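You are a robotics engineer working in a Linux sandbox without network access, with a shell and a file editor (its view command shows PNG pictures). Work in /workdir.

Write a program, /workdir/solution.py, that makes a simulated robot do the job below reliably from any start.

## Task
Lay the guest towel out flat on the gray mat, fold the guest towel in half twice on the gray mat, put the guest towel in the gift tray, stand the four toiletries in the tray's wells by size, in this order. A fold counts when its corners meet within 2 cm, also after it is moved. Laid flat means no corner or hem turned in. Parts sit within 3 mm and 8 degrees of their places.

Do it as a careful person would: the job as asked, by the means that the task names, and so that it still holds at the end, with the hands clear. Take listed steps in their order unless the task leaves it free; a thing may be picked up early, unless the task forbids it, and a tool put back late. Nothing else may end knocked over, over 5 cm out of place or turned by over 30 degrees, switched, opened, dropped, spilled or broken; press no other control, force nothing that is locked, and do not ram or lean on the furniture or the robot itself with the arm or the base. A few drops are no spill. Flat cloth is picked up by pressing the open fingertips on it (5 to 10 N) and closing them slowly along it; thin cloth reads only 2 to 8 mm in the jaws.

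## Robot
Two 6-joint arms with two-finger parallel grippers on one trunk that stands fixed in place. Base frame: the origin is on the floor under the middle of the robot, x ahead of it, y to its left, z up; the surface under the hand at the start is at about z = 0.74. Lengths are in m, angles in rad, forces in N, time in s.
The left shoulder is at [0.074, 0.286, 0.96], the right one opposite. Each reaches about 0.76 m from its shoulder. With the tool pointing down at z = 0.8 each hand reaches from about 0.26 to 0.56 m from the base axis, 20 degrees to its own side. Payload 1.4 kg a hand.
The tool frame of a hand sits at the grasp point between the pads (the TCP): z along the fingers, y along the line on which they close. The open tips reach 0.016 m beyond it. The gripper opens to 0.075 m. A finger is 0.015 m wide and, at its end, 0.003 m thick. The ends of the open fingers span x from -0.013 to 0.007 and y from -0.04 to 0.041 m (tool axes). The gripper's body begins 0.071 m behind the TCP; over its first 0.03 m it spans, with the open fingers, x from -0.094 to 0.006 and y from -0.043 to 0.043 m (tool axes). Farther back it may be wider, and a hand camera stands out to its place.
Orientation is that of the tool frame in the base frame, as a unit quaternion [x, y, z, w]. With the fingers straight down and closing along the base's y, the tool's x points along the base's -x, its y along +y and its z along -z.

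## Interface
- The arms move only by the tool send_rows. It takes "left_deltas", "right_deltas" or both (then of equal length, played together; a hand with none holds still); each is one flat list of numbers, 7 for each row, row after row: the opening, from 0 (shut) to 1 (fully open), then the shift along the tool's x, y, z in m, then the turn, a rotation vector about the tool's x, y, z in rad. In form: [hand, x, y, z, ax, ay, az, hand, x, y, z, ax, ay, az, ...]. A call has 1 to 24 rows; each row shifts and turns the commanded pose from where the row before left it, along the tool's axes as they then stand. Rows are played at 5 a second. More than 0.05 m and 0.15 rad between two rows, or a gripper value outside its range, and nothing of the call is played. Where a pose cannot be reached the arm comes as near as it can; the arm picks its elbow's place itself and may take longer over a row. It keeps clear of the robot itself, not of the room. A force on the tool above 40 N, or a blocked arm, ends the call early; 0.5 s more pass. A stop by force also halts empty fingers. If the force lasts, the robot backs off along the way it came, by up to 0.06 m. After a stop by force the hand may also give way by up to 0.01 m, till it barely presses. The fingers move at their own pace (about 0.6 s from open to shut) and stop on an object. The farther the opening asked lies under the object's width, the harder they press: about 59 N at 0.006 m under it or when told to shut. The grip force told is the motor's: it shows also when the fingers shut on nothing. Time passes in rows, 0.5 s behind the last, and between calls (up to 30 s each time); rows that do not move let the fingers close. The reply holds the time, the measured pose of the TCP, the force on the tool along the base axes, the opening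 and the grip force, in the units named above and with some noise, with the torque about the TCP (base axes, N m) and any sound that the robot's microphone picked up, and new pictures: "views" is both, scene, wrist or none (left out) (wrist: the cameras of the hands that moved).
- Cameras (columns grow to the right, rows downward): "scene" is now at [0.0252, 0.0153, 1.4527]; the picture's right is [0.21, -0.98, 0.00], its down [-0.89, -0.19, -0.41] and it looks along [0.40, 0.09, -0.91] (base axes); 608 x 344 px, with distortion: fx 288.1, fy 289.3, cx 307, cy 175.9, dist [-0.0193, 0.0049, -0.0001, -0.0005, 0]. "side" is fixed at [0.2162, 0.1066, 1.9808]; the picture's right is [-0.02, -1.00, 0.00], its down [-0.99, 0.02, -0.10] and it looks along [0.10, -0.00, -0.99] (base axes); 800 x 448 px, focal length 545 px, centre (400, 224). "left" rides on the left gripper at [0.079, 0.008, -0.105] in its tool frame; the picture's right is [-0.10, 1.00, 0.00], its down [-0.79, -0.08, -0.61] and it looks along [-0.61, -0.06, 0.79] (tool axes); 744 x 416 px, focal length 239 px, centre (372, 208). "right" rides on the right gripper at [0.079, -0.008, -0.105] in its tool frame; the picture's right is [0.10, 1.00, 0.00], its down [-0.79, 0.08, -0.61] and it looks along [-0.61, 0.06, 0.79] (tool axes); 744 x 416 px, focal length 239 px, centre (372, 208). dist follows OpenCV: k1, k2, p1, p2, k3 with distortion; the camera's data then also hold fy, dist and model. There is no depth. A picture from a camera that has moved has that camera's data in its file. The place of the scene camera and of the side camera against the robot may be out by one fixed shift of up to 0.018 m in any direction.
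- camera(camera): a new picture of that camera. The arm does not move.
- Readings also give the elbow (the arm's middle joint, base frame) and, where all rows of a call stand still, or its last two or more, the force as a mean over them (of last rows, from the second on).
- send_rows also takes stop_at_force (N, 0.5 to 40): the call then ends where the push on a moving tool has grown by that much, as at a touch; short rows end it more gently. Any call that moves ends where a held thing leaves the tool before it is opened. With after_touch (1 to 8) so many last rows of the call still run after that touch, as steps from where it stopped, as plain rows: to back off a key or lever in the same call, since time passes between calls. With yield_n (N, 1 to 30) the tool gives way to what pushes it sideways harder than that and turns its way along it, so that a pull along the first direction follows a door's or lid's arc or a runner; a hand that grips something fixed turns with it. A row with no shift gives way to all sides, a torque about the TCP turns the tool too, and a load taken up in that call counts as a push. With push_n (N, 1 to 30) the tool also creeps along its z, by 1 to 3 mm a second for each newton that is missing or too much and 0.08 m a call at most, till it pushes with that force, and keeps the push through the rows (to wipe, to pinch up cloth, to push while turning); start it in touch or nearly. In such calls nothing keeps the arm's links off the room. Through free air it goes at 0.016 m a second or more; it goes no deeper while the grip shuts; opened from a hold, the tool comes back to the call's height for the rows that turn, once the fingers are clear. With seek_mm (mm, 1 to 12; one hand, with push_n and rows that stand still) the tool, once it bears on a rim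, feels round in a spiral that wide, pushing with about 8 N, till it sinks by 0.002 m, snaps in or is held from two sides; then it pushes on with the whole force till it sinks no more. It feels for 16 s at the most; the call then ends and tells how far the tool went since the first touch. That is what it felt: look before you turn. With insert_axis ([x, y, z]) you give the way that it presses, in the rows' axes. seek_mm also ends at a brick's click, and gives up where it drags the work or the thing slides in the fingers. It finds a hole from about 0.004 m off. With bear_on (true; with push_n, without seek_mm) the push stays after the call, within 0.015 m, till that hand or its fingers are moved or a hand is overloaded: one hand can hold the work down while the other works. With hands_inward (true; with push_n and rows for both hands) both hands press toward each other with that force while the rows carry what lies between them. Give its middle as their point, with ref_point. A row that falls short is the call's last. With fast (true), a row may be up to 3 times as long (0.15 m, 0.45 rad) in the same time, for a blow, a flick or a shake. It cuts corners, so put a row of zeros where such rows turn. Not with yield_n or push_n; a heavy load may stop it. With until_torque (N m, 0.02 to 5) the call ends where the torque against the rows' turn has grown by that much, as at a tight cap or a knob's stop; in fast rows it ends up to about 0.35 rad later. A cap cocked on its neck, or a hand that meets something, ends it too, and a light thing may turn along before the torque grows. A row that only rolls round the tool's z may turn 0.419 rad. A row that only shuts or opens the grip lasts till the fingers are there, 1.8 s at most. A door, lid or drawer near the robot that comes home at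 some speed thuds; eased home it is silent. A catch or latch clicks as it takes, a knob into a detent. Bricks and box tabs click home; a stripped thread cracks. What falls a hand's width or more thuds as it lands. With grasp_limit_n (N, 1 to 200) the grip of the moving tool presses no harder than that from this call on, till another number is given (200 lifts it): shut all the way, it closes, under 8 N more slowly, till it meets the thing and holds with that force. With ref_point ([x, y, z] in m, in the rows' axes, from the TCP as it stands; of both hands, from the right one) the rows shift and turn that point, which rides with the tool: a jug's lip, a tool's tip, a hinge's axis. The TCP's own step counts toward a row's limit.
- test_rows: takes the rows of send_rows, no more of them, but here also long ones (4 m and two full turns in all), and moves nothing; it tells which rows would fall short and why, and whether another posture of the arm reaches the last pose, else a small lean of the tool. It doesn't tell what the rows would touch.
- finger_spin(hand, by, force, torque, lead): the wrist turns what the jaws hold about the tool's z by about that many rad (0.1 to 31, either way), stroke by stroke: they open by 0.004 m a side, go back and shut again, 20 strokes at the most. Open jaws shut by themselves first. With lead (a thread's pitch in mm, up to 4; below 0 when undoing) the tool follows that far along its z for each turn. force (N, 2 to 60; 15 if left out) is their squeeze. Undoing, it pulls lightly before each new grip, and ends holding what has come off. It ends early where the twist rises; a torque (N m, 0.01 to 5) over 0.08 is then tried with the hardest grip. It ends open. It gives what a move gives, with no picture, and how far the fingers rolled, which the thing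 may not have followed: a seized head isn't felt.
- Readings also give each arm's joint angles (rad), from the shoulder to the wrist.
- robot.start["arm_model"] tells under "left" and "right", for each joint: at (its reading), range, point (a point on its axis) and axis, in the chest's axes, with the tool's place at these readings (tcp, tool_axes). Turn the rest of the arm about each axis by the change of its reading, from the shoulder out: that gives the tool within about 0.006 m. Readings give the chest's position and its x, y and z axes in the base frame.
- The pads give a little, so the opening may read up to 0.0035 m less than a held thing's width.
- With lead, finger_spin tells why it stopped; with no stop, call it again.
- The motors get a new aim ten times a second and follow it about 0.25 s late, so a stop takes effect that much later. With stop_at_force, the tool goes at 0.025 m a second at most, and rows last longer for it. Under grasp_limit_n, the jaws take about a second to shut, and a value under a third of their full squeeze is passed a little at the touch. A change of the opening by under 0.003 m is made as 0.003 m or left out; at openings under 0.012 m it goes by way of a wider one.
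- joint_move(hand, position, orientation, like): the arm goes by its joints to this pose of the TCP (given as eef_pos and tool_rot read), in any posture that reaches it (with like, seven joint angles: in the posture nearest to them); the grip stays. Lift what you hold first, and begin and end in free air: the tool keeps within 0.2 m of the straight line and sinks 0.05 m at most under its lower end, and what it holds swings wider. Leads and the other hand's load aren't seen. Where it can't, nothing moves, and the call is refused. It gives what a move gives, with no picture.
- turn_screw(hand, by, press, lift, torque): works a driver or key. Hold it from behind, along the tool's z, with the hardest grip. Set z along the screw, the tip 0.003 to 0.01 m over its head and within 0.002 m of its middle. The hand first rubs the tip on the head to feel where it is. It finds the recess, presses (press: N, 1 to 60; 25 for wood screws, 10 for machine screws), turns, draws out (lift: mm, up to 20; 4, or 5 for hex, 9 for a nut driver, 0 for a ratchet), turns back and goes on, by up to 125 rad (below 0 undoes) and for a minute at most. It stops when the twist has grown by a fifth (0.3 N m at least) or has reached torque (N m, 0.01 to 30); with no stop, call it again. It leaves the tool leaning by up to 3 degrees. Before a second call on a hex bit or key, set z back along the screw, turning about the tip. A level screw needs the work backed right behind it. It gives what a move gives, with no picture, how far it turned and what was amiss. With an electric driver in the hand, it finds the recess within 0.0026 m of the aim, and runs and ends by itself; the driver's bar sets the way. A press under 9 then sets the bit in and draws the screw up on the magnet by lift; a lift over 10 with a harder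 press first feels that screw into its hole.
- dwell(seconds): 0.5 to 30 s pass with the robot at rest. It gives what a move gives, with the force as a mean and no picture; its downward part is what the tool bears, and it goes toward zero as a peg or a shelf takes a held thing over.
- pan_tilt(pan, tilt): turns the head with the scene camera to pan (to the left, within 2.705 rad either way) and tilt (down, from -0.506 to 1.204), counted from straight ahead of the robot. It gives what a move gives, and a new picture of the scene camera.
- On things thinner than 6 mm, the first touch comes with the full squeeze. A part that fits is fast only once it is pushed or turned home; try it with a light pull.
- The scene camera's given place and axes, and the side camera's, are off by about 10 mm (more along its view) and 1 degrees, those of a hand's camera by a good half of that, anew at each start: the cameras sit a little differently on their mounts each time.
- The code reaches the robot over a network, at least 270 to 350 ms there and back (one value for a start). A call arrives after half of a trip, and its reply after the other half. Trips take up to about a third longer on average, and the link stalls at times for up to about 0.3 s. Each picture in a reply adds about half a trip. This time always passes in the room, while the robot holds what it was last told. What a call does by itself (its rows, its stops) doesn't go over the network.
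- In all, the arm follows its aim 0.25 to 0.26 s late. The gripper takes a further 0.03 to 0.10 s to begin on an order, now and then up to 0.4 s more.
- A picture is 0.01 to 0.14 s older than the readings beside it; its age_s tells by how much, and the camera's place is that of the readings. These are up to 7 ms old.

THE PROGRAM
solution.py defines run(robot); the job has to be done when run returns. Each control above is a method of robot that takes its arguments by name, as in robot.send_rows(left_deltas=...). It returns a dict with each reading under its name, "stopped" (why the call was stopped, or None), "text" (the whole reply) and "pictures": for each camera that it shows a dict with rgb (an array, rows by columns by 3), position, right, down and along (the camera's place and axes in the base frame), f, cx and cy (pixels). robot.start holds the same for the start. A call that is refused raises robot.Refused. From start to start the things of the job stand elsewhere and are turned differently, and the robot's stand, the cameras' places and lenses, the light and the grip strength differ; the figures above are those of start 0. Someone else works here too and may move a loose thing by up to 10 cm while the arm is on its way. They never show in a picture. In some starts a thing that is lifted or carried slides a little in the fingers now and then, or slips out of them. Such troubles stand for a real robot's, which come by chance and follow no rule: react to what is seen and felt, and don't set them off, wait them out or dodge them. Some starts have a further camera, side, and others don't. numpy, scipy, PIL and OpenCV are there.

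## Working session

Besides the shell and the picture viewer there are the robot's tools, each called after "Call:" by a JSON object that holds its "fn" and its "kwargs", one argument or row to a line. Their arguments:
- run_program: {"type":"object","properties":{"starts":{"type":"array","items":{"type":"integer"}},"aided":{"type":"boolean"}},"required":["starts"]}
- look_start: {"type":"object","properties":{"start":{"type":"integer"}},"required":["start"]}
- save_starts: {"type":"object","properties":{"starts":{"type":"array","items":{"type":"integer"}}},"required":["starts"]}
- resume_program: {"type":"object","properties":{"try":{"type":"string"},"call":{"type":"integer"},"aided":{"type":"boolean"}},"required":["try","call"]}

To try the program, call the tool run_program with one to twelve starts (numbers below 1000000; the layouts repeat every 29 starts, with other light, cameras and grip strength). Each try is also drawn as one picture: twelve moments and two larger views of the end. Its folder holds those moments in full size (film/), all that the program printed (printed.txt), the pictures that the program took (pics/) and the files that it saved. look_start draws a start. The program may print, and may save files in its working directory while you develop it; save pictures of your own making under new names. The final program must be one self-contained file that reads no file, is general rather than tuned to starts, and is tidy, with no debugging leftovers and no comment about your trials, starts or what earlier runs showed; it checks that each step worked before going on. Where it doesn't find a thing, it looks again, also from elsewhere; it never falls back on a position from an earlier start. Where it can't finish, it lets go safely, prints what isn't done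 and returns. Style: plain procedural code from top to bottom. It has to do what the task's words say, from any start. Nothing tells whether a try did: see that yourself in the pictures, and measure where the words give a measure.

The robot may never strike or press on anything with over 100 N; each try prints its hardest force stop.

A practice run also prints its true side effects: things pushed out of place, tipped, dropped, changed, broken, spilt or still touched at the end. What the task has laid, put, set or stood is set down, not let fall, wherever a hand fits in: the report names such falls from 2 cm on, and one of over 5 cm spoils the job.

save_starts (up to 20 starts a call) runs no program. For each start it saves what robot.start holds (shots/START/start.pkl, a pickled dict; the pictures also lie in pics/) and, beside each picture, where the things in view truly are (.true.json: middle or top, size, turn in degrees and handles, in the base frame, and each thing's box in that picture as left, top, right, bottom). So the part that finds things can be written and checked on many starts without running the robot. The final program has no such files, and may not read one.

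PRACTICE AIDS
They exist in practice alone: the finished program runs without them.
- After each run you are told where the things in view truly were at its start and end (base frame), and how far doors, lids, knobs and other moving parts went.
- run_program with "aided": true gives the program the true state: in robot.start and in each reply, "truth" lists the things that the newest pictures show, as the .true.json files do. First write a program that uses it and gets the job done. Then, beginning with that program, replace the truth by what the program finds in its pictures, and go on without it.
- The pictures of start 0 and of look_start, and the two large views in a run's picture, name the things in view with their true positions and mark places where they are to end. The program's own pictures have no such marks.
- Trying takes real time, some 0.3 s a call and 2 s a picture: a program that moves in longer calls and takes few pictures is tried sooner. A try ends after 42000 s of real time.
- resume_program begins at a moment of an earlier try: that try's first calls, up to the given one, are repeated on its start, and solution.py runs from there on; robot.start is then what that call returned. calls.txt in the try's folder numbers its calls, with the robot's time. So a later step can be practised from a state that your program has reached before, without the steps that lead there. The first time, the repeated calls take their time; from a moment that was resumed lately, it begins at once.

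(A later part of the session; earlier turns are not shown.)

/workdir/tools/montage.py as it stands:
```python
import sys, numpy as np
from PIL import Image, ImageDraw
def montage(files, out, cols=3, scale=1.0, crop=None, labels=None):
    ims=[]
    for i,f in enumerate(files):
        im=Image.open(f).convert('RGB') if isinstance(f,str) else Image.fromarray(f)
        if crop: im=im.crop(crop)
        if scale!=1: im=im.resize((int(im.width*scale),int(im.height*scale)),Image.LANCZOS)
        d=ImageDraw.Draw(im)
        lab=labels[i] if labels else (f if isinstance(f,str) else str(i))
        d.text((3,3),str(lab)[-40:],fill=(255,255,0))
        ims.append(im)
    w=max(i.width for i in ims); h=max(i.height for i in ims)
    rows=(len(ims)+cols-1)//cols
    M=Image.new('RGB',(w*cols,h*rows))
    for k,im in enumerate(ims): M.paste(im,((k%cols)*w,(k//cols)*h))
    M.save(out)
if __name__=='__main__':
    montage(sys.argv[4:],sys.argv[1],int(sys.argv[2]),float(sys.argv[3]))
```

View /workdir/tmp/m.png

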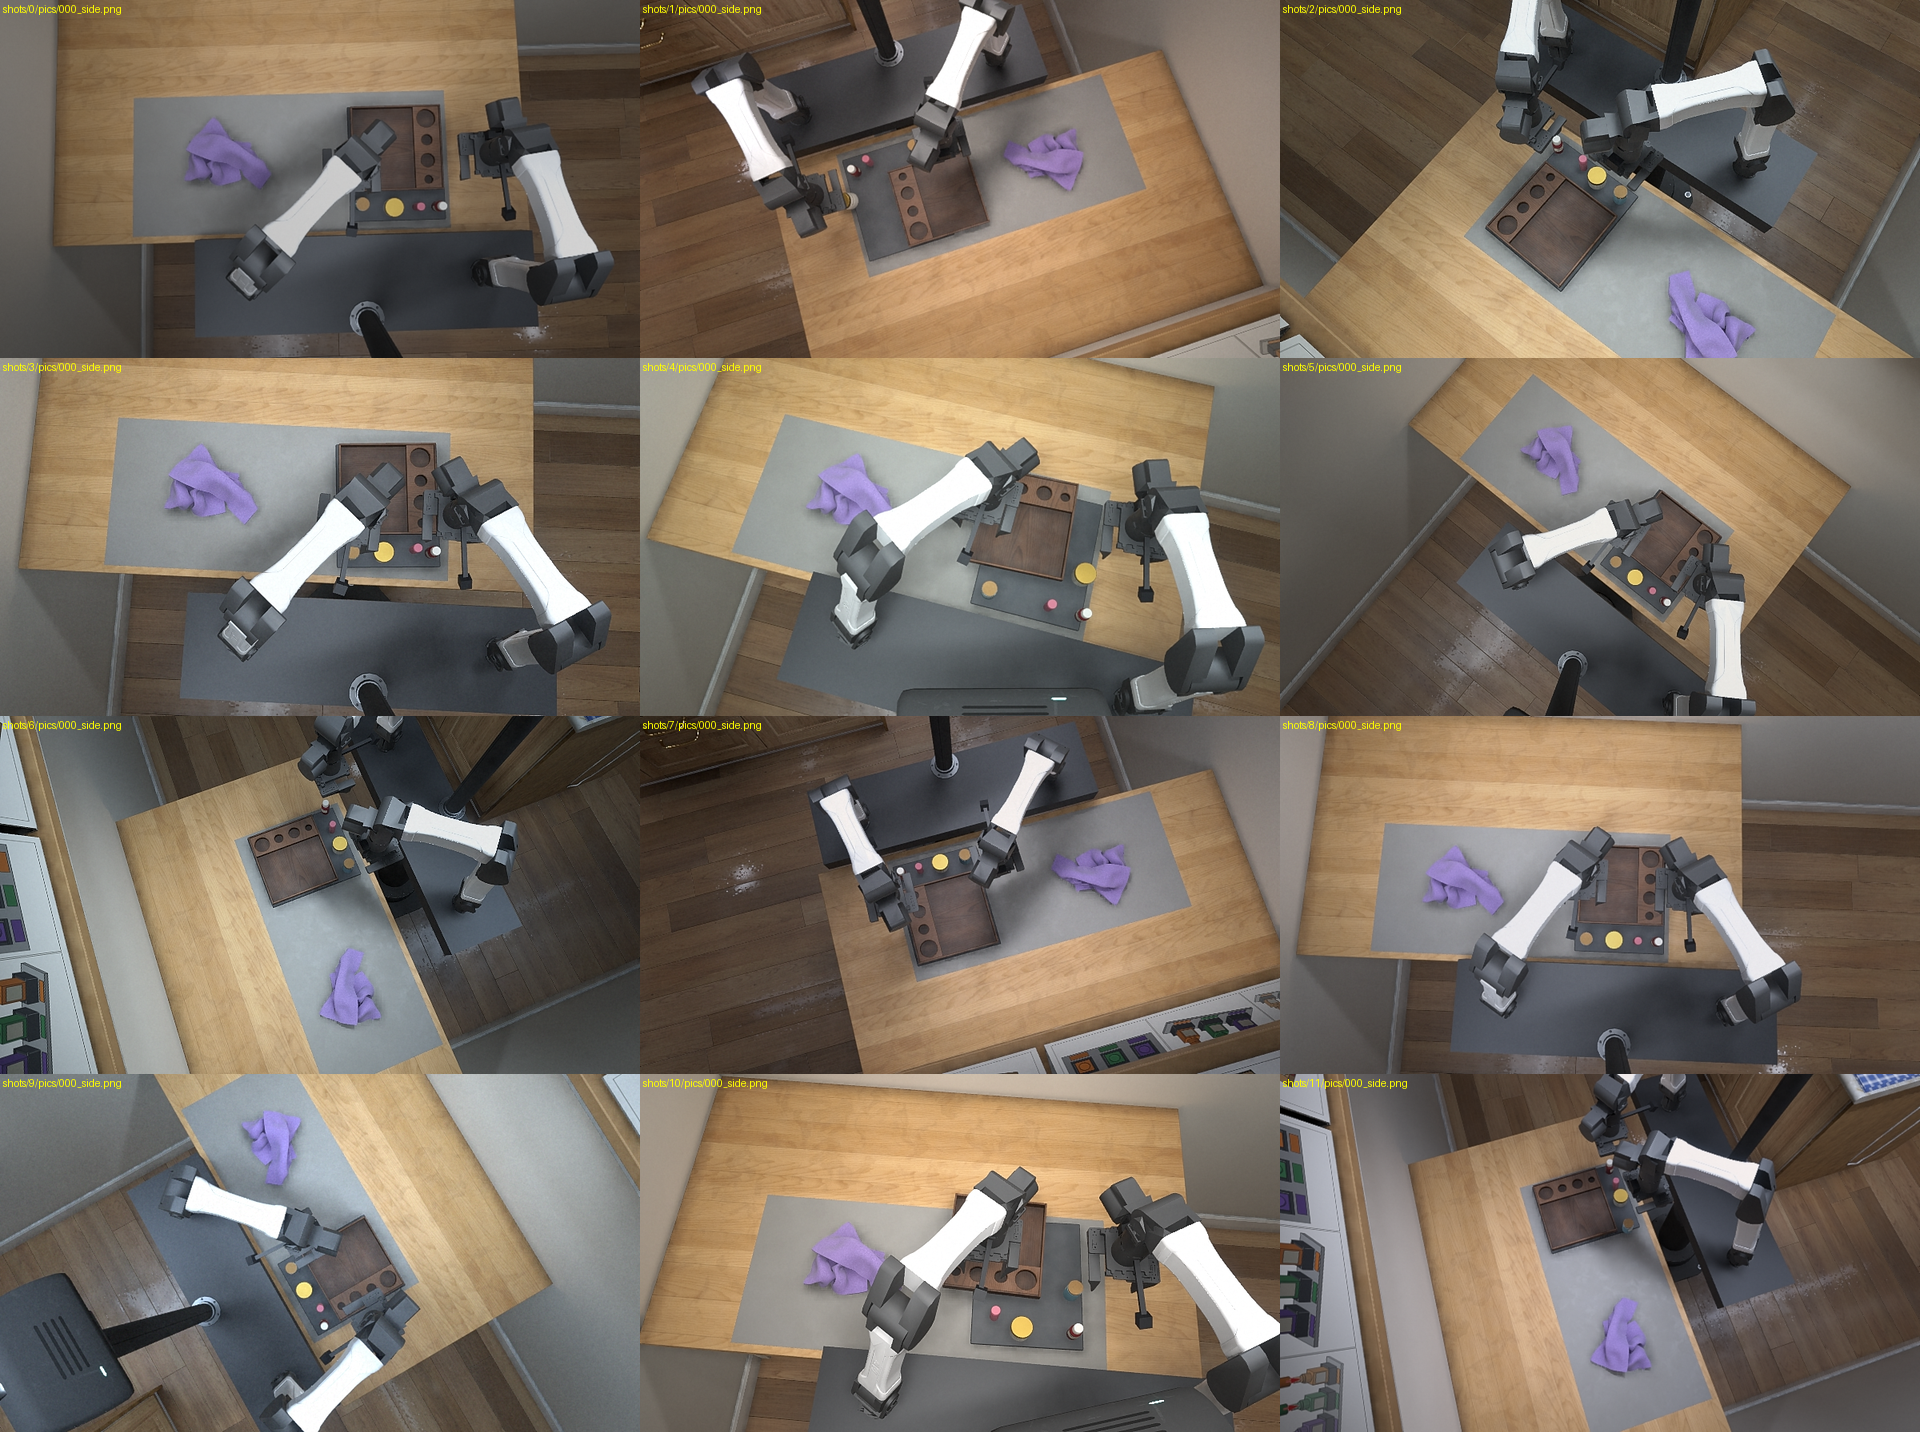

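```bash
cd /workdir; python3 tools/montage.py tmp/m.png 4 0.6 $(for i in 12 13 14 15 16 17 18 19 20 21 22 23 24 25 26 27 28 29 30 31; do echo shots/$i/pics/000_side.png; done); python3 tools/montage.py tmp/m2.png 3 1.0 $(for i in 0 1 2 4 10 12 15 16 18 21 25 28; do echo shots/$i/pics/000_scene.png; done)
python3 - <<'E'
import json,pickle
for i in range(40):
    T={}
    for c in ['scene','left','right','side']:
        try: t=json.load(open(f'shots/{i}/pics/000_{c}.true.json'))
        except: continue
        for th in t['things']:
            T[th['name']+('_top' if 'top' in th else '')]=th
    import numpy as np
    m=np.array(T['gray mat_top']['top'][:2])
    print(i,m,' | '.join(f"{k[:6]} {np.round(np.array(T[k]['centre'][:2]),3)} {T[k]['size'][0]} {T[k]['foot_top_z'][0]}" for k in ['hand cream pot','bath salts tube','rose oil vial','balm stick'] if k in T), T['black prep board']['centre'],T['black prep board']['yaw'], np.round(np.array(T['guest towel']['own_corners'])[0,:2]-m,3))
E
```

```text
0 [0.371 0.19 ] hand c [ 0.233 -0.092] 0.051 0.75 | bath s [ 0.244 -0.005] 0.037 0.75 | rose o [ 0.233 -0.218] 0.029 0.75 | balm s [ 0.233 -0.16 ] 0.022 0.75 [0.361, -0.11, 0.745] -90.0 [-0.018  0.298]
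1 [0.371 0.19 ] hand c [ 0.331 -0.257] 0.051 0.739 | bath s [ 0.233 -0.012] 0.037 0.75 | rose o [ 0.25  -0.209] 0.029 0.75 | balm s [ 0.233 -0.16 ] 0.022 0.75 [0.361, -0.11, 0.745] -90.0 [-0.018  0.298]
2 [0.421 0.24 ] hand c [ 0.286 -0.009] 0.051 0.75 | bath s [0.289 0.071] 0.037 0.75 | rose o [ 0.272 -0.155] 0.029 0.75 | balm s [ 0.275 -0.064] 0.022 0.75 [0.413, -0.033, 0.745] -93.0 [-0.018  0.298]
3 [0.421 0.24 ] hand c [ 0.285 -0.033] 0.051 0.75 | bath s [0.281 0.047] 0.037 0.75 | rose o [ 0.292 -0.159] 0.029 0.75 | balm s [ 0.298 -0.115] 0.022 0.75 [0.414, -0.044, 0.745] -87.0 [-0.018  0.298]
4 [0.371 0.24 ] hand c [ 0.328 -0.175] 0.051 0.75 | bath s [0.233 0.038] 0.037 0.75 | rose o [ 0.232 -0.191] 0.029 0.75 | balm s [ 0.233 -0.11 ] 0.022 0.75 [0.361, -0.06, 0.745] -90.0 [-0.018  0.298]
5 [0.421 0.29 ] hand c [0.279 0.012] 0.051 0.75 | bath s [0.279 0.092] 0.037 0.75 | rose o [ 0.28  -0.114] 0.029 0.75 | balm s [ 0.28  -0.056] 0.022 0.75 [0.407, -0.005, 0.745] -90.0 [-0.018  0.298]
6 [0.471 0.24 ] hand c [ 0.333 -0.042] 0.051 0.75 | bath s [0.333 0.038] 0.037 0.75 | rose o [ 0.327 -0.19 ] 0.029 0.75 | balm s [ 0.333 -0.11 ] 0.022 0.75 [0.461, -0.06, 0.745] -90.0 [-0.018  0.298]
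7 [0.371 0.19 ] hand c [ 0.233 -0.092] 0.051 0.75 | bath s [ 0.233 -0.012] 0.037 0.75 | rose o [ 0.233 -0.218] 0.029 0.75 | balm s [ 0.233 -0.16 ] 0.022 0.75 [0.361, -0.11, 0.745] -90.0 [-0.018  0.298]
8 [0.371 0.29 ] hand c [0.233 0.008] 0.051 0.75 | bath s [0.233 0.088] 0.037 0.75 | rose o [ 0.233 -0.118] 0.029 0.75 | balm s [ 0.233 -0.06 ] 0.022 0.75 [0.361, -0.01, 0.745] -90.0 [-0.018  0.298]
9 [0.371 0.19 ] hand c [ 0.233 -0.092] 0.051 0.75 | bath s [ 0.233 -0.012] 0.037 0.75 | rose o [ 0.233 -0.218] 0.029 0.75 | balm s [ 0.249 -0.165] 0.022 0.75 [0.361, -0.11, 0.745] -90.0 [-0.018  0.298]
10 [0.371 0.24 ] hand c [0.255 0.001] 0.051 0.75 | bath s [ 0.358 -0.121] 0.037 0.75 | rose o [ 0.258 -0.125] 0.029 0.75 | balm s [0.284 0.064] 0.022 0.75 [0.383, -0.014, 0.745] -89.0 [-0.018  0.298]
11 [0.471 0.24 ] hand c [ 0.333 -0.042] 0.051 0.75 | bath s [0.343 0.068] 0.037 0.75 | rose o [ 0.333 -0.168] 0.029 0.75 | balm s [ 0.334 -0.094] 0.022 0.75 [0.461, -0.06, 0.745] -90.0 [-0.018  0.298]
12 [0.321 0.19 ] hand c [ 0.21  -0.057] 0.051 0.75 | bath s [0.21  0.023] 0.037 0.75 | rose o [ 0.211 -0.183] 0.029 0.75 | balm s [ 0.29  -0.203] 0.022 0.75 [0.339, -0.074, 0.745] -90.0 [-0.018  0.298]
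13 [0.371 0.24 ] hand c [ 0.233 -0.042] 0.051 0.75 | bath s [0.233 0.038] 0.037 0.75 | rose o [ 0.241 -0.23 ] 0.029 0.734 | balm s [ 0.243 -0.102] 0.022 0.75 [0.361, -0.06, 0.745] -90.0 [-0.018  0.298]
14 [0.421 0.29 ] hand c [0.292 0.015] 0.051 0.75 | bath s [0.283 0.088] 0.037 0.75 | rose o [ 0.297 -0.131] 0.029 0.75 | balm s [ 0.3  -0.06] 0.022 0.75 [0.411, -0.01, 0.745] -90.0 [-0.018  0.298]
15 [0.471 0.34 ] hand c [0.333 0.058] 0.051 0.75 | bath s [0.333 0.138] 0.037 0.75 | rose o [ 0.333 -0.068] 0.029 0.75 | balm s [ 0.335 -0.02 ] 0.022 0.75 [0.461, 0.04, 0.745] -90.0 [-0.018  0.298]
16 [0.421 0.14 ] hand c [ 0.279 -0.139] 0.051 0.75 | bath s [ 0.276 -0.059] 0.037 0.75 | rose o [ 0.337 -0.276] 0.029 0.75 | balm s [ 0.391 -0.261] 0.022 0.75 [0.407, -0.153, 0.745] -88.0 [-0.018  0.298]
17 [0.471 0.24 ] hand c [ 0.326 -0.04 ] 0.051 0.75 | bath s [0.326 0.04 ] 0.037 0.75 | rose o [ 0.343 -0.172] 0.029 0.75 | balm s [ 0.327 -0.108] 0.022 0.75 [0.454, -0.058, 0.745] -90.0 [-0.018  0.298]
18 [0.471 0.24 ] hand c [ 0.324 -0.04 ] 0.051 0.75 | bath s [0.324 0.04 ] 0.037 0.75 | rose o [ 0.324 -0.166] 0.029 0.75 | balm s [ 0.324 -0.108] 0.022 0.75 [0.452, -0.057, 0.745] -90.0 [-0.018  0.298]
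19 [0.471 0.24 ] hand c [ 0.326 -0.026] 0.051 0.75 | bath s [0.325 0.054] 0.037 0.75 | rose o [ 0.328 -0.152] 0.029 0.75 | balm s [ 0.327 -0.079] 0.022 0.75 [0.454, -0.042, 0.745] -89.0 [-0.018  0.298]
20 [0.471 0.24 ] hand c [ 0.333 -0.042] 0.051 0.75 | bath s [0.333 0.038] 0.037 0.75 | rose o [ 0.332 -0.244] 0.029 0.734 | balm s [ 0.333 -0.11 ] 0.022 0.75 [0.461, -0.06, 0.745] -90.0 [-0.018  0.298]
21 [0.471 0.24 ] hand c [ 0.408 -0.212] 0.051 0.737 | bath s [0.333 0.038] 0.037 0.75 | rose o [ 0.333 -0.168] 0.029 0.75 | balm s [ 0.333 -0.11 ] 0.022 0.75 [0.461, -0.06, 0.745] -90.0 [-0.018  0.298]
22 [0.421 0.14 ] hand c [ 0.29  -0.138] 0.051 0.75 | bath s [ 0.292 -0.035] 0.037 0.75 | rose o [ 0.292 -0.264] 0.029 0.75 | balm s [ 0.291 -0.206] 0.022 0.75 [0.418, -0.154, 0.745] -89.0 [-0.018  0.298]
23 [0.371 0.24 ] hand c [ 0.233 -0.042] 0.051 0.75 | bath s [0.233 0.038] 0.037 0.75 | rose o [ 0.233 -0.168] 0.029 0.75 | balm s [ 0.247 -0.125] 0.022 0.75 [0.361, -0.06, 0.745] -90.0 [-0.018  0.298]
24 [0.421 0.34 ] hand c [0.278 0.07 ] 0.051 0.75 | bath s [0.278 0.15 ] 0.037 0.75 | rose o [ 0.279 -0.056] 0.029 0.75 | balm s [ 0.296 -0.015] 0.022 0.75 [0.407, 0.052, 0.745] -90.0 [-0.018  0.298]
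25 [0.371 0.24 ] hand c [ 0.233 -0.042] 0.051 0.75 | bath s [0.233 0.038] 0.037 0.75 | rose o [ 0.335 -0.23 ] 0.029 0.734 | balm s [ 0.289 -0.234] 0.022 0.736 [0.361, -0.06, 0.745] -90.0 [-0.018  0.298]
26 [0.421 0.24 ] hand c [ 0.283 -0.042] 0.051 0.75 | bath s [0.299 0.071] 0.037 0.75 | rose o [ 0.283 -0.168] 0.029 0.75 | balm s [ 0.283 -0.11 ] 0.022 0.75 [0.411, -0.06, 0.745] -90.0 [-0.018  0.298]
27 [0.421 0.29 ] hand c [0.283 0.008] 0.051 0.75 | bath s [0.283 0.088] 0.037 0.75 | rose o [ 0.283 -0.118] 0.029 0.75 | balm s [ 0.299 -0.075] 0.022 0.75 [0.411, -0.01, 0.745] -90.0 [-0.018  0.298]
28 [0.371 0.24 ] hand c [ 0.315 -0.155] 0.051 0.75 | bath s [0.248 0.047] 0.037 0.75 | rose o [ 0.384 -0.167] 0.029 0.75 | balm s [ 0.246 -0.167] 0.022 0.75 [0.369, -0.043, 0.745] -92.0 [-0.018  0.298]
29 [0.371 0.19 ] hand c [ 0.233 -0.092] 0.051 0.75 | bath s [ 0.244 -0.005] 0.037 0.75 | rose o [ 0.233 -0.218] 0.029 0.75 | balm s [ 0.233 -0.16 ] 0.022 0.75 [0.361, -0.11, 0.745] -90.0 [-0.018  0.298]
30 [0.371 0.19 ] hand c [ 0.331 -0.257] 0.051 0.739 | bath s [ 0.233 -0.012] 0.037 0.75 | rose o [ 0.25  -0.209] 0.029 0.75 | balm s [ 0.233 -0.16 ] 0.022 0.75 [0.361, -0.11, 0.745] -90.0 [-0.018  0.298]
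31 [0.421 0.24 ] hand c [ 0.286 -0.009] 0.051 0.75 | bath s [0.29  0.071] 0.037 0.75 | rose o [ 0.271 -0.156] 0.029 0.75 | balm s [ 0.275 -0.064] 0.022 0.75 [0.413, -0.033, 0.745] -93.0 [-0.018  0.298]
32 [0.421 0.24 ] hand c [ 0.285 -0.033] 0.051 0.75 | bath s [0.281 0.047] 0.037 0.75 | rose o [ 0.292 -0.159] 0.029 0.75 | balm s [ 0.298 -0.115] 0.022 0.75 [0.414, -0.044, 0.745] -87.0 [-0.018  0.298]
33 [0.371 0.24 ] hand c [ 0.328 -0.175] 0.051 0.75 | bath s [0.233 0.038] 0.037 0.75 | rose o [ 0.232 -0.191] 0.029 0.75 | balm s [ 0.233 -0.11 ] 0.022 0.75 [0.361, -0.06, 0.745] -90.0 [-0.018  0.298]
34 [0.421 0.29 ] hand c [0.279 0.012] 0.051 0.75 | bath s [0.279 0.092] 0.037 0.75 | rose o [ 0.28  -0.114] 0.029 0.75 | balm s [ 0.279 -0.056] 0.022 0.75 [0.407, -0.005, 0.745] -90.0 [-0.018  0.298]
35 [0.471 0.24 ] hand c [ 0.333 -0.042] 0.051 0.75 | bath s [0.333 0.038] 0.037 0.75 | rose o [ 0.327 -0.19 ] 0.029 0.75 | balm s [ 0.333 -0.11 ] 0.022 0.75 [0.461, -0.06, 0.745] -90.0 [-0.018  0.298]
36 [0.371 0.19 ] hand c [ 0.233 -0.092] 0.051 0.75 | bath s [ 0.233 -0.012] 0.037 0.75 | rose o [ 0.233 -0.218] 0.029 0.75 | balm s [ 0.233 -0.16 ] 0.022 0.75 [0.361, -0.11, 0.745] -90.0 [-0.018  0.298]
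37 [0.371 0.29 ] hand c [0.233 0.008] 0.051 0.75 | bath s [0.233 0.088] 0.037 0.75 | rose o [ 0.233 -0.118] 0.029 0.75 | balm s [ 0.233 -0.06 ] 0.022 0.75 [0.361, -0.01, 0.745] -90.0 [-0.018  0.298]
38 [0.371 0.19 ] hand c [ 0.233 -0.092] 0.051 0.75 | bath s [ 0.233 -0.012] 0.037 0.75 | rose o [ 0.233 -0.218] 0.029 0.75 | balm s [ 0.249 -0.165] 0.022 0.75 [0.361, -0.11, 0.745] -90.0 [-0.018  0.298]
39 [0.371 0.24 ] hand c [0.255 0.001] 0.051 0.75 | bath s [ 0.358 -0.121] 0.037 0.75 | rose o [ 0.258 -0.125] 0.029 0.75 | balm s [0.284 0.064] 0.022 0.75 [0.383, -0.014, 0.745] -89.0 [-0.018  0.298]
```

View /workdir/tmp/m.png

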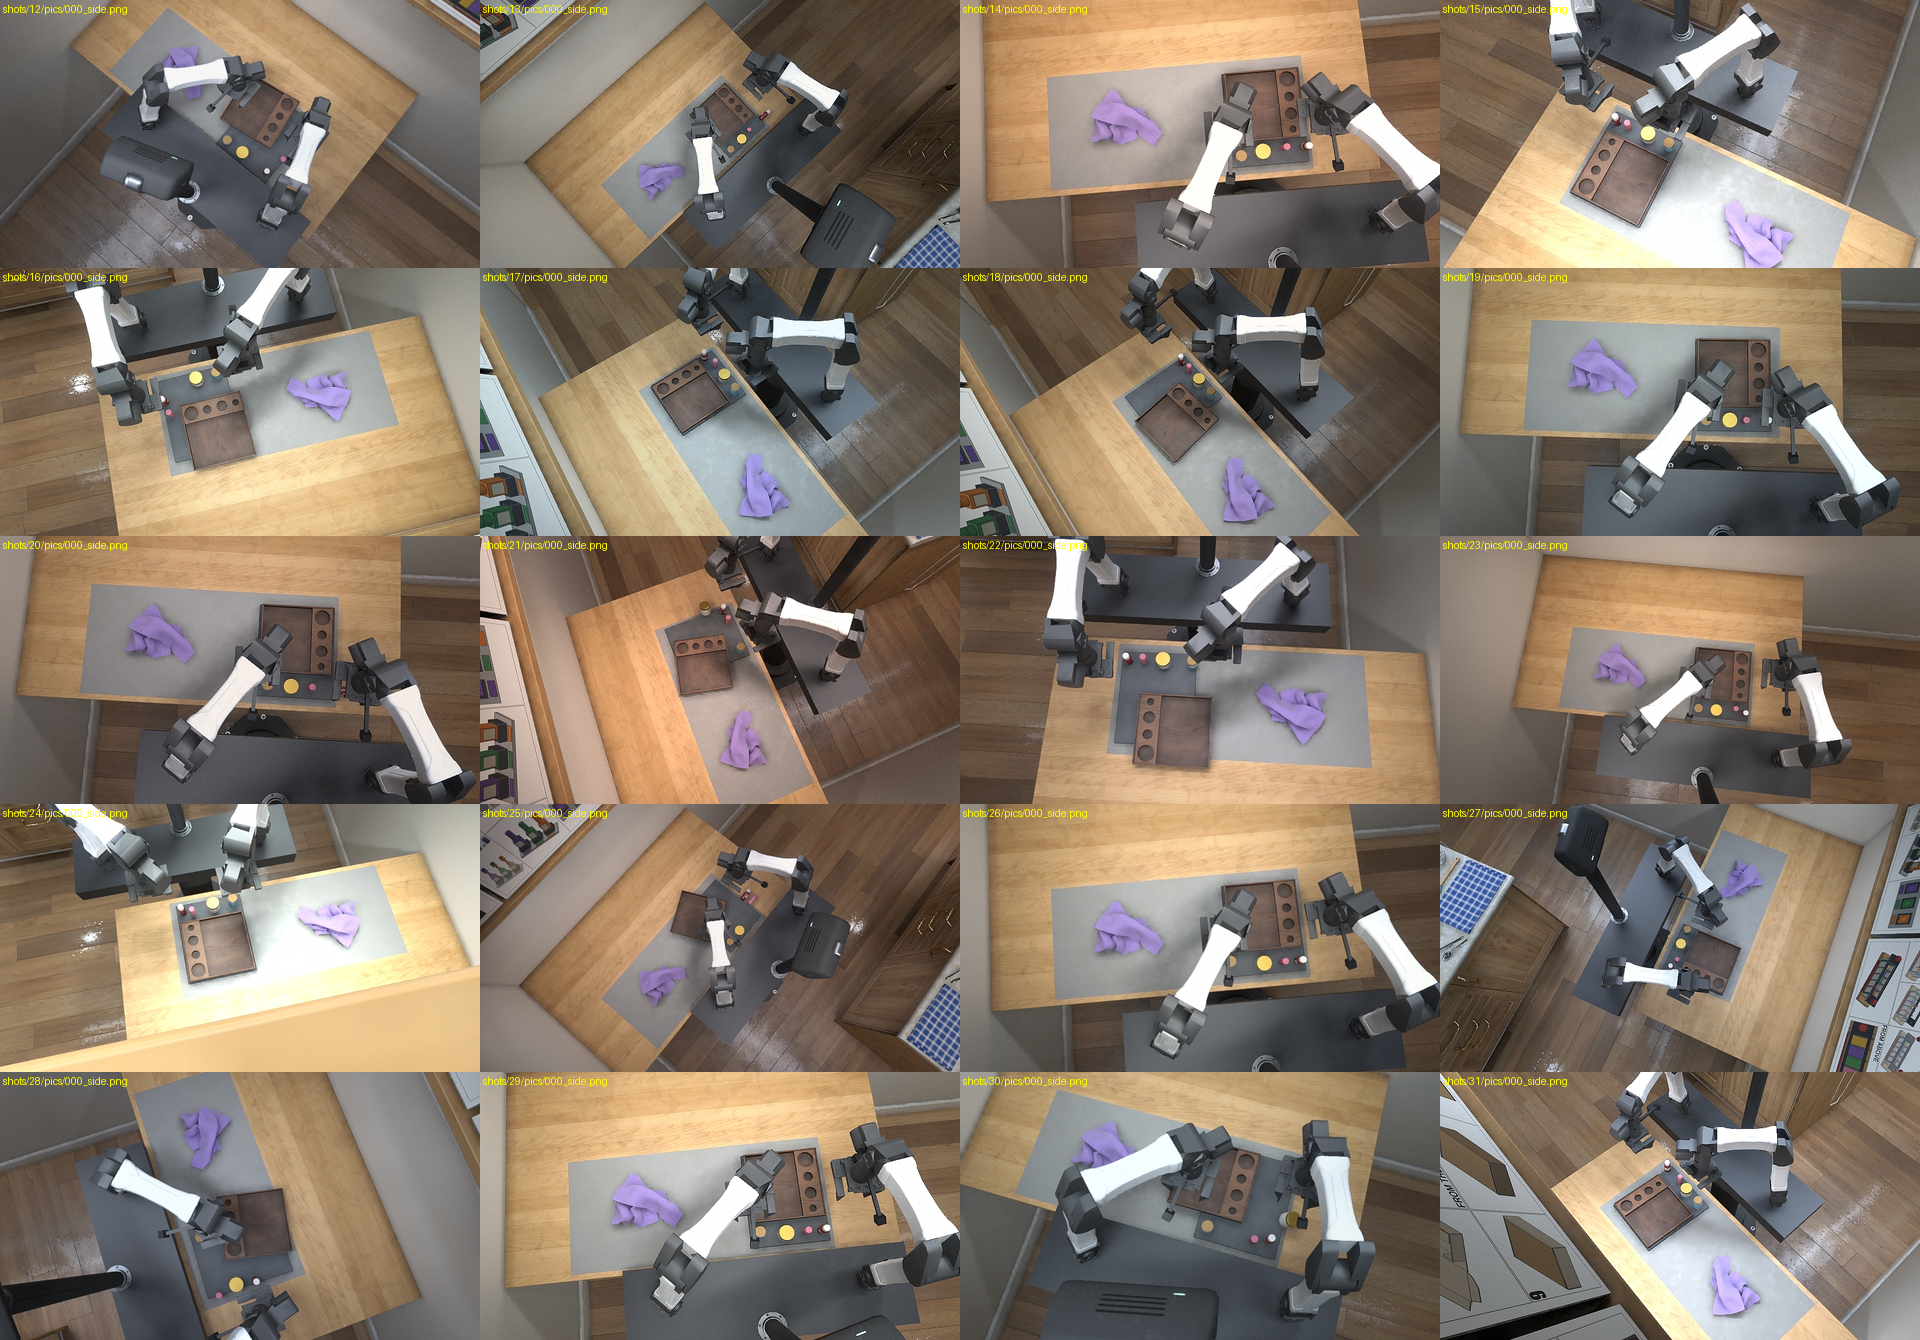

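View /workdir/tmp/m2.png

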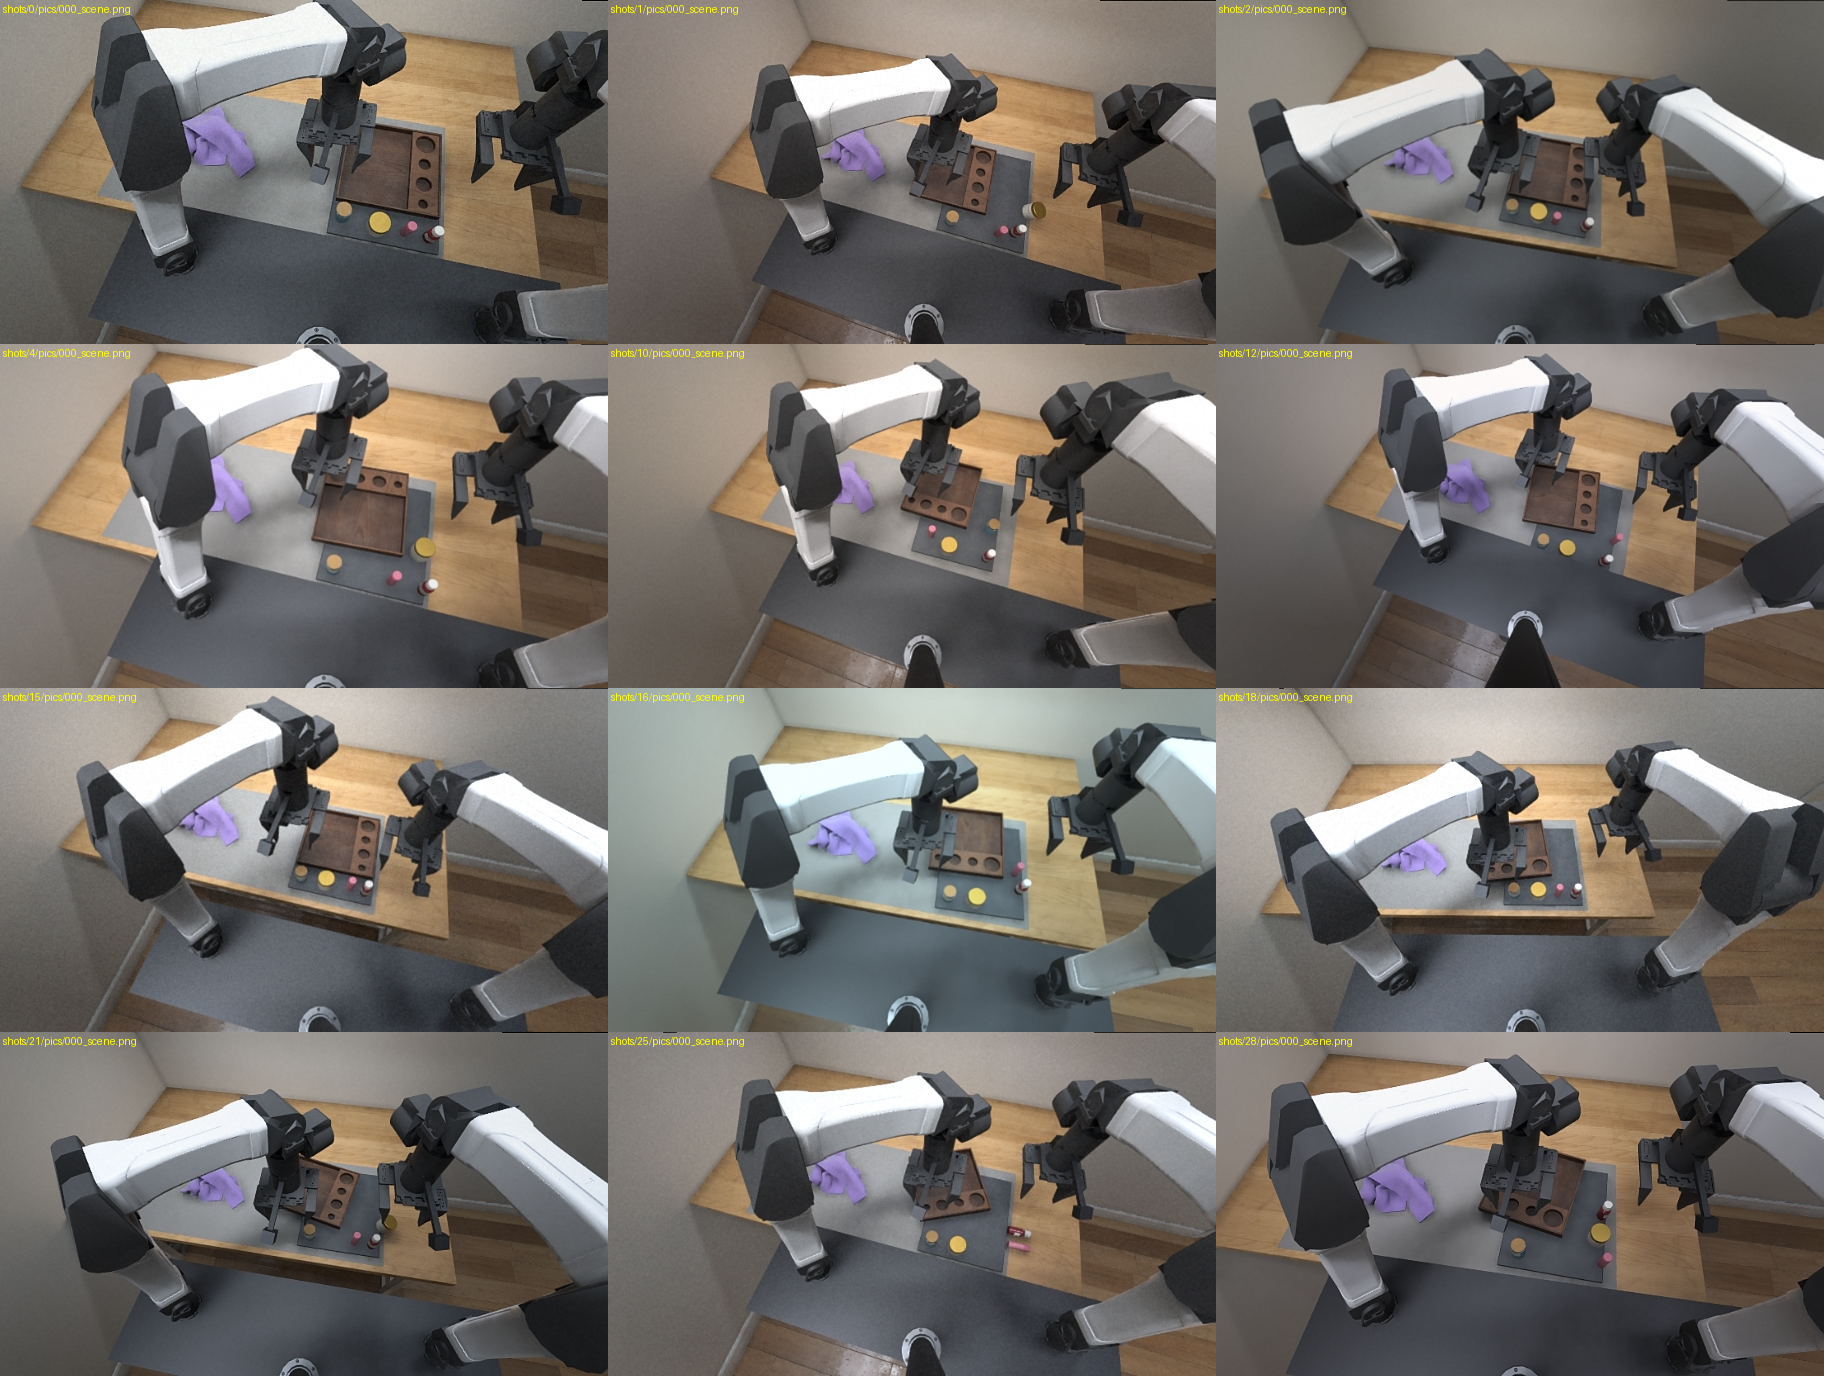

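```bash
cd /workdir; python3 - <<'E'
import json,pickle
import numpy as np
for i in range(40):
    T={}
    for c in ['scene','left','right','side']:
        try: t=json.load(open(f'shots/{i}/pics/000_{c}.true.json'))
        except: continue
        for th in t['things']:
            T[th['name']+('_top' if 'top' in th else '')]=th
    for k,v in T.items():
        if v.get('tilt',0)!=0: print(i,v)
    if set(T)-{'guest towel','gray mat_top','gift tray_top','gift tray','hand cream pot','bath salts tube','rose oil vial','balm stick','black prep board'}: print(i,T.keys())
from PIL import Image
Image.open('shots/3/pics/000_side.png').crop((180,80,360,230)).resize((1080,900),Image.BICUBIC).save('tmp/a.png')
Image.open('shots/2/pics/000_side.png').crop((240,150,480,380)).resize((960,920),Image.BICUBIC).save('tmp/b.png')
E
```

```text
1 {'name': 'hand cream pot', 'centre': [0.331, -0.257, 0.771], 'size': [0.051, 0.051, 0.047], 'yaw': 178.0, 'tilt': 23, 'foot_top_z': [0.739, 0.803], 'box': [253, 241, 273, 262]}
13 {'name': 'rose oil vial', 'centre': [0.241, -0.23, 0.754], 'size': [0.029, 0.029, 0.07], 'yaw': -1.0, 'tilt': 91, 'foot_top_z': [0.734, 0.775], 'box': [464, 183, 484, 202]}
20 {'name': 'rose oil vial', 'centre': [0.332, -0.244, 0.754], 'size': [0.029, 0.029, 0.07], 'yaw': -1.0, 'tilt': 90, 'foot_top_z': [0.734, 0.774], 'box': [568, 251, 576, 265]}
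21 {'name': 'hand cream pot', 'centre': [0.408, -0.212, 0.77], 'size': [0.051, 0.051, 0.047], 'yaw': 109.0, 'tilt': 18, 'foot_top_z': [0.737, 0.802], 'box': [365, 109, 385, 133]}
25 {'name': 'rose oil vial', 'centre': [0.335, -0.23, 0.755], 'size': [0.029, 0.029, 0.07], 'yaw': 2.0, 'tilt': 90, 'foot_top_z': [0.734, 0.775], 'box': [433, 142, 452, 162]}
25 {'name': 'balm stick', 'centre': [0.289, -0.234, 0.751], 'size': [0.022, 0.022, 0.066], 'yaw': -1.0, 'tilt': 90, 'foot_top_z': [0.736, 0.766], 'box': [446, 150, 463, 169]}
30 {'name': 'hand cream pot', 'centre': [0.331, -0.257, 0.771], 'size': [0.051, 0.051, 0.047], 'yaw': 178.0, 'tilt': 23, 'foot_top_z': [0.739, 0.803], 'box': [532, 233, 567, 261]}
```

View /workdir/tmp/a.png

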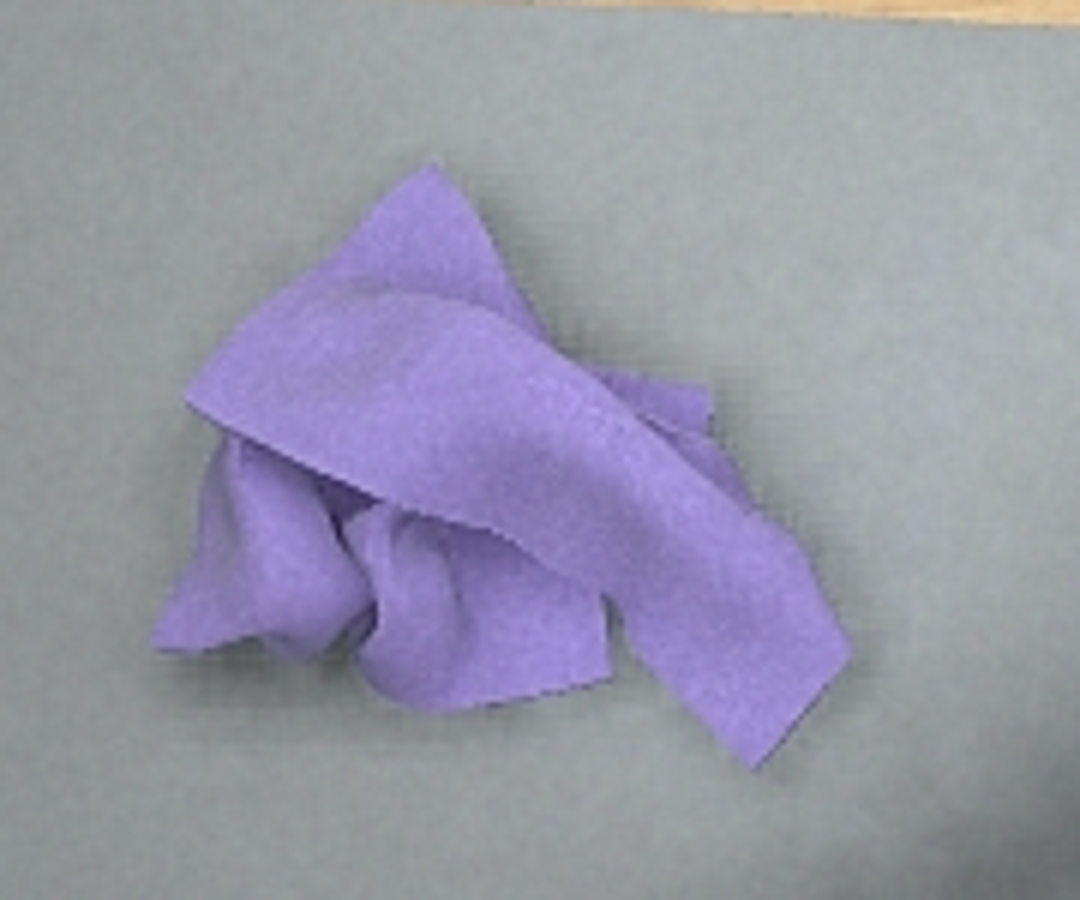

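View /workdir/tmp/b.png

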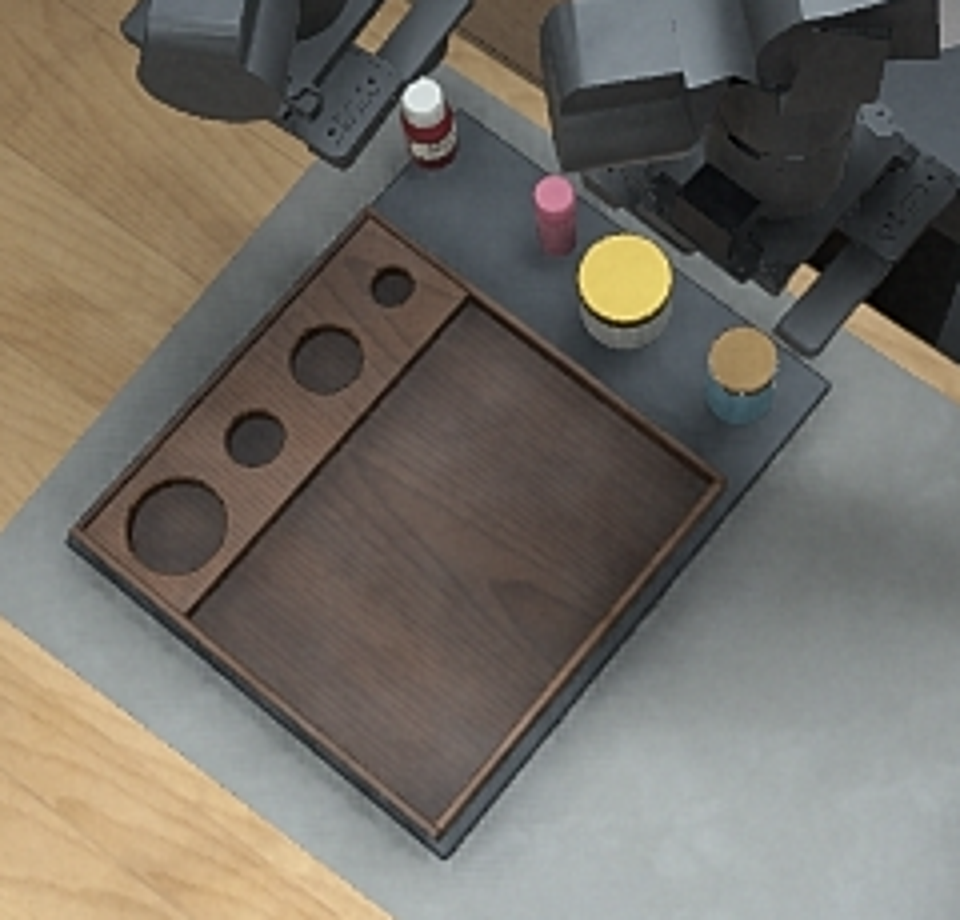

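```bash
cd /workdir; cat > tools/kin.py <<'E'
import numpy as np, pickle
from scipy.spatial.transform import Rotation as Rot
J=[0,1,3,4,5,6]
def arm(start,hand):
    m=start['arm_model'][hand]
    c=np.array(start['chest position'])
    return dict(q0=np.array(m['at'])[J],lo=np.array(m['range'])[J,0],hi=np.array(m['range'])[J,1],
      p=np.array(m['point'])[J]+c,a=np.array(m['axis'])[J]/np.linalg.norm(np.array(m['axis'])[J],axis=1)[:,None],tcp=np.array(m['tcp'])+c,R=Rot.from_matrix(np.array(m['tool_axes']).T).as_matrix())
def rod(a,t):
    K=np.array([[0,-a[2],a[1]],[a[2],0,-a[0]],[-a[1],a[0],0]])
    return np.eye(3)+np.sin(t)*K+(1-np.cos(t))*K@K
def fk(A,q,full=False):
    R=np.eye(3);t=np.zeros(3);ax=[];pt=[]
    for i in range(6):
        ax.append(R@A['a'][i]);pt.append(R@A['p'][i]+t)
        Q=rod(A['a'][i],q[i]-A['q0'][i])
        t=t+R@(A['p'][i]-Q@A['p'][i]);R=R@Q
    p=R@A['tcp']+t
    if full: return p,R@A['R'],np.array(ax),np.array(pt)
    return p,R@A['R']
def ik(A,p,R,q=None,it=60):
    q=A['q0'].copy() if q is None else q.copy()
    for k in range(it):
        pp,RR,ax,pt=fk(A,q,True)
        e=np.r_[p-pp,0.2*Rot.from_matrix(R@RR.T).as_rotvec()]
        if np.linalg.norm(e)<1e-5: break
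        Jm=np.r_[np.cross(ax,pp-pt).T,0.2*ax.T]
        dq=np.linalg.solve(Jm.T@Jm+1e-4*np.eye(6),Jm.T@e)
        dq*=min(1,0.4/np.abs(dq).max())
        q=np.clip(q+dq,A['lo'],A['hi'])
    return q,np.linalg.norm(e)
def toolR(yaw,tilt=0,az=0):
    R=Rot.from_euler('z',yaw).as_matrix()@np.diag([-1.,1,-1])
    return rod(np.array([np.sin(az),-np.cos(az),0]),tilt)@R
E
python3 - <<'E'
import sys; sys.path.insert(0,'tools')
from kin import *
s=pickle.load(open('shots/0/start.pkl','rb'))
np.set_printoptions(precision=4,suppress=True)
for h in ['left','right']:
    A=arm(s,h)
    q=np.array([0,0,0,0,np.pi/2,0]); print(fk(A,q,True))
A=arm(s,'right')
for z in [0.755,0.80,0.85,0.9,0.97,1.05]:
  out=[]
  for tilt in [0,10,20,30,45,60,75]:
    ok=[]
    for r in np.arange(0.05,0.8,0.01):
        q,e=ik(A,np.array([0.06+r,-0.3,z]),toolR(0,np.radians(tilt),0))
        if e<1e-3: ok.append(r)
    out.append(f"{tilt}:{min(ok):.2f}-{max(ok):.2f}" if ok else f"{tilt}:none")
  print(z,out)
for yaw in [0,45,90,110]:
    ok=[]
    for r in np.arange(0.05,0.8,0.01):
        q,e=ik(A,np.array([0.06+r,-0.3,0.755]),toolR(np.radians(yaw)))
        if e<1e-3: ok.append(r)
    print(yaw,min(ok),max(ok))
E
```

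```text
(array([0.0642, 0.2999, 1.7094]), array([[ 1.    ,  0.    ,  0.0002],
       [-0.    ,  1.    , -0.    ],
       [-0.0002,  0.    ,  1.    ]]), array([[ 0.    ,  0.    , -1.    ],
       [ 0.    ,  1.    ,  0.    ],
       [ 0.    ,  1.    , -0.    ],
       [ 0.    ,  1.    ,  0.    ],
       [-1.    ,  0.    ,  0.0002],
       [-0.0002,  0.    , -1.    ]]), array([[ 0.0601,  0.2999,  0.9191],
       [ 0.0801,  0.2998,  0.96  ],
       [ 0.0801,  0.2999,  1.224 ],
       [ 0.0201,  0.2998,  1.4691],
       [-0.0194,  0.3   ,  1.5431],
       [ 0.0201,  0.2999,  1.5784]]))
(array([ 0.0641, -0.3001,  1.7093]), array([[ 1.    , -0.0002, -0.    ],
       [ 0.0002,  1.    ,  0.    ],
       [ 0.    , -0.    ,  1.    ]]), array([[ 0.    ,  0.    ,  1.    ],
       [-0.0001,  1.    ,  0.    ],
       [-0.0001,  1.    , -0.    ],
       [-0.0001,  1.    , -0.    ],
       [ 1.    ,  0.0001,  0.    ],
       [ 0.    , -0.    ,  1.    ]]), array([[ 0.0601, -0.3001,  0.9191],
       [ 0.0801, -0.3001,  0.96  ],
       [ 0.0801, -0.3001,  1.224 ],
       [ 0.0201, -0.3001,  1.469 ],
       [-0.0193, -0.3001,  1.543 ],
       [ 0.0201, -0.3001,  1.5783]]))
0.755 ['0:0.06-0.49', '10:0.10-0.53', '20:0.14-0.57', '30:0.19-0.61', '45:0.25-0.67', '60:0.32-0.72', '75:0.46-0.74']
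0.8 ['0:0.05-0.48', '10:0.05-0.52', '20:0.09-0.57', '30:0.15-0.61', '45:0.24-0.67', '60:0.30-0.72', '75:0.42-0.75']
0.85 ['0:0.05-0.47', '10:0.05-0.51', '20:0.05-0.56', '30:0.07-0.60', '45:0.14-0.66', '60:0.28-0.72', '75:0.34-0.75']
0.9 ['0:0.05-0.45', '10:0.05-0.50', '20:0.05-0.54', '30:0.05-0.59', '45:0.11-0.65', '60:0.18-0.71', '75:0.32-0.75']
0.97 ['0:0.05-0.39', '10:0.05-0.46', '20:0.05-0.51', '30:0.05-0.56', '45:0.05-0.63', '60:0.14-0.69', '75:0.21-0.74']
1.05 ['0:none', '10:0.15-0.36', '20:0.10-0.45', '30:0.08-0.50', '45:0.05-0.58', '60:0.05-0.66', '75:0.15-0.72']
0 0.060000000000000005 0.49000000000000005
45 0.07 0.5000000000000001
90 0.09000000000000001 0.5300000000000001
110 0.11000000000000001 0.5500000000000002
```

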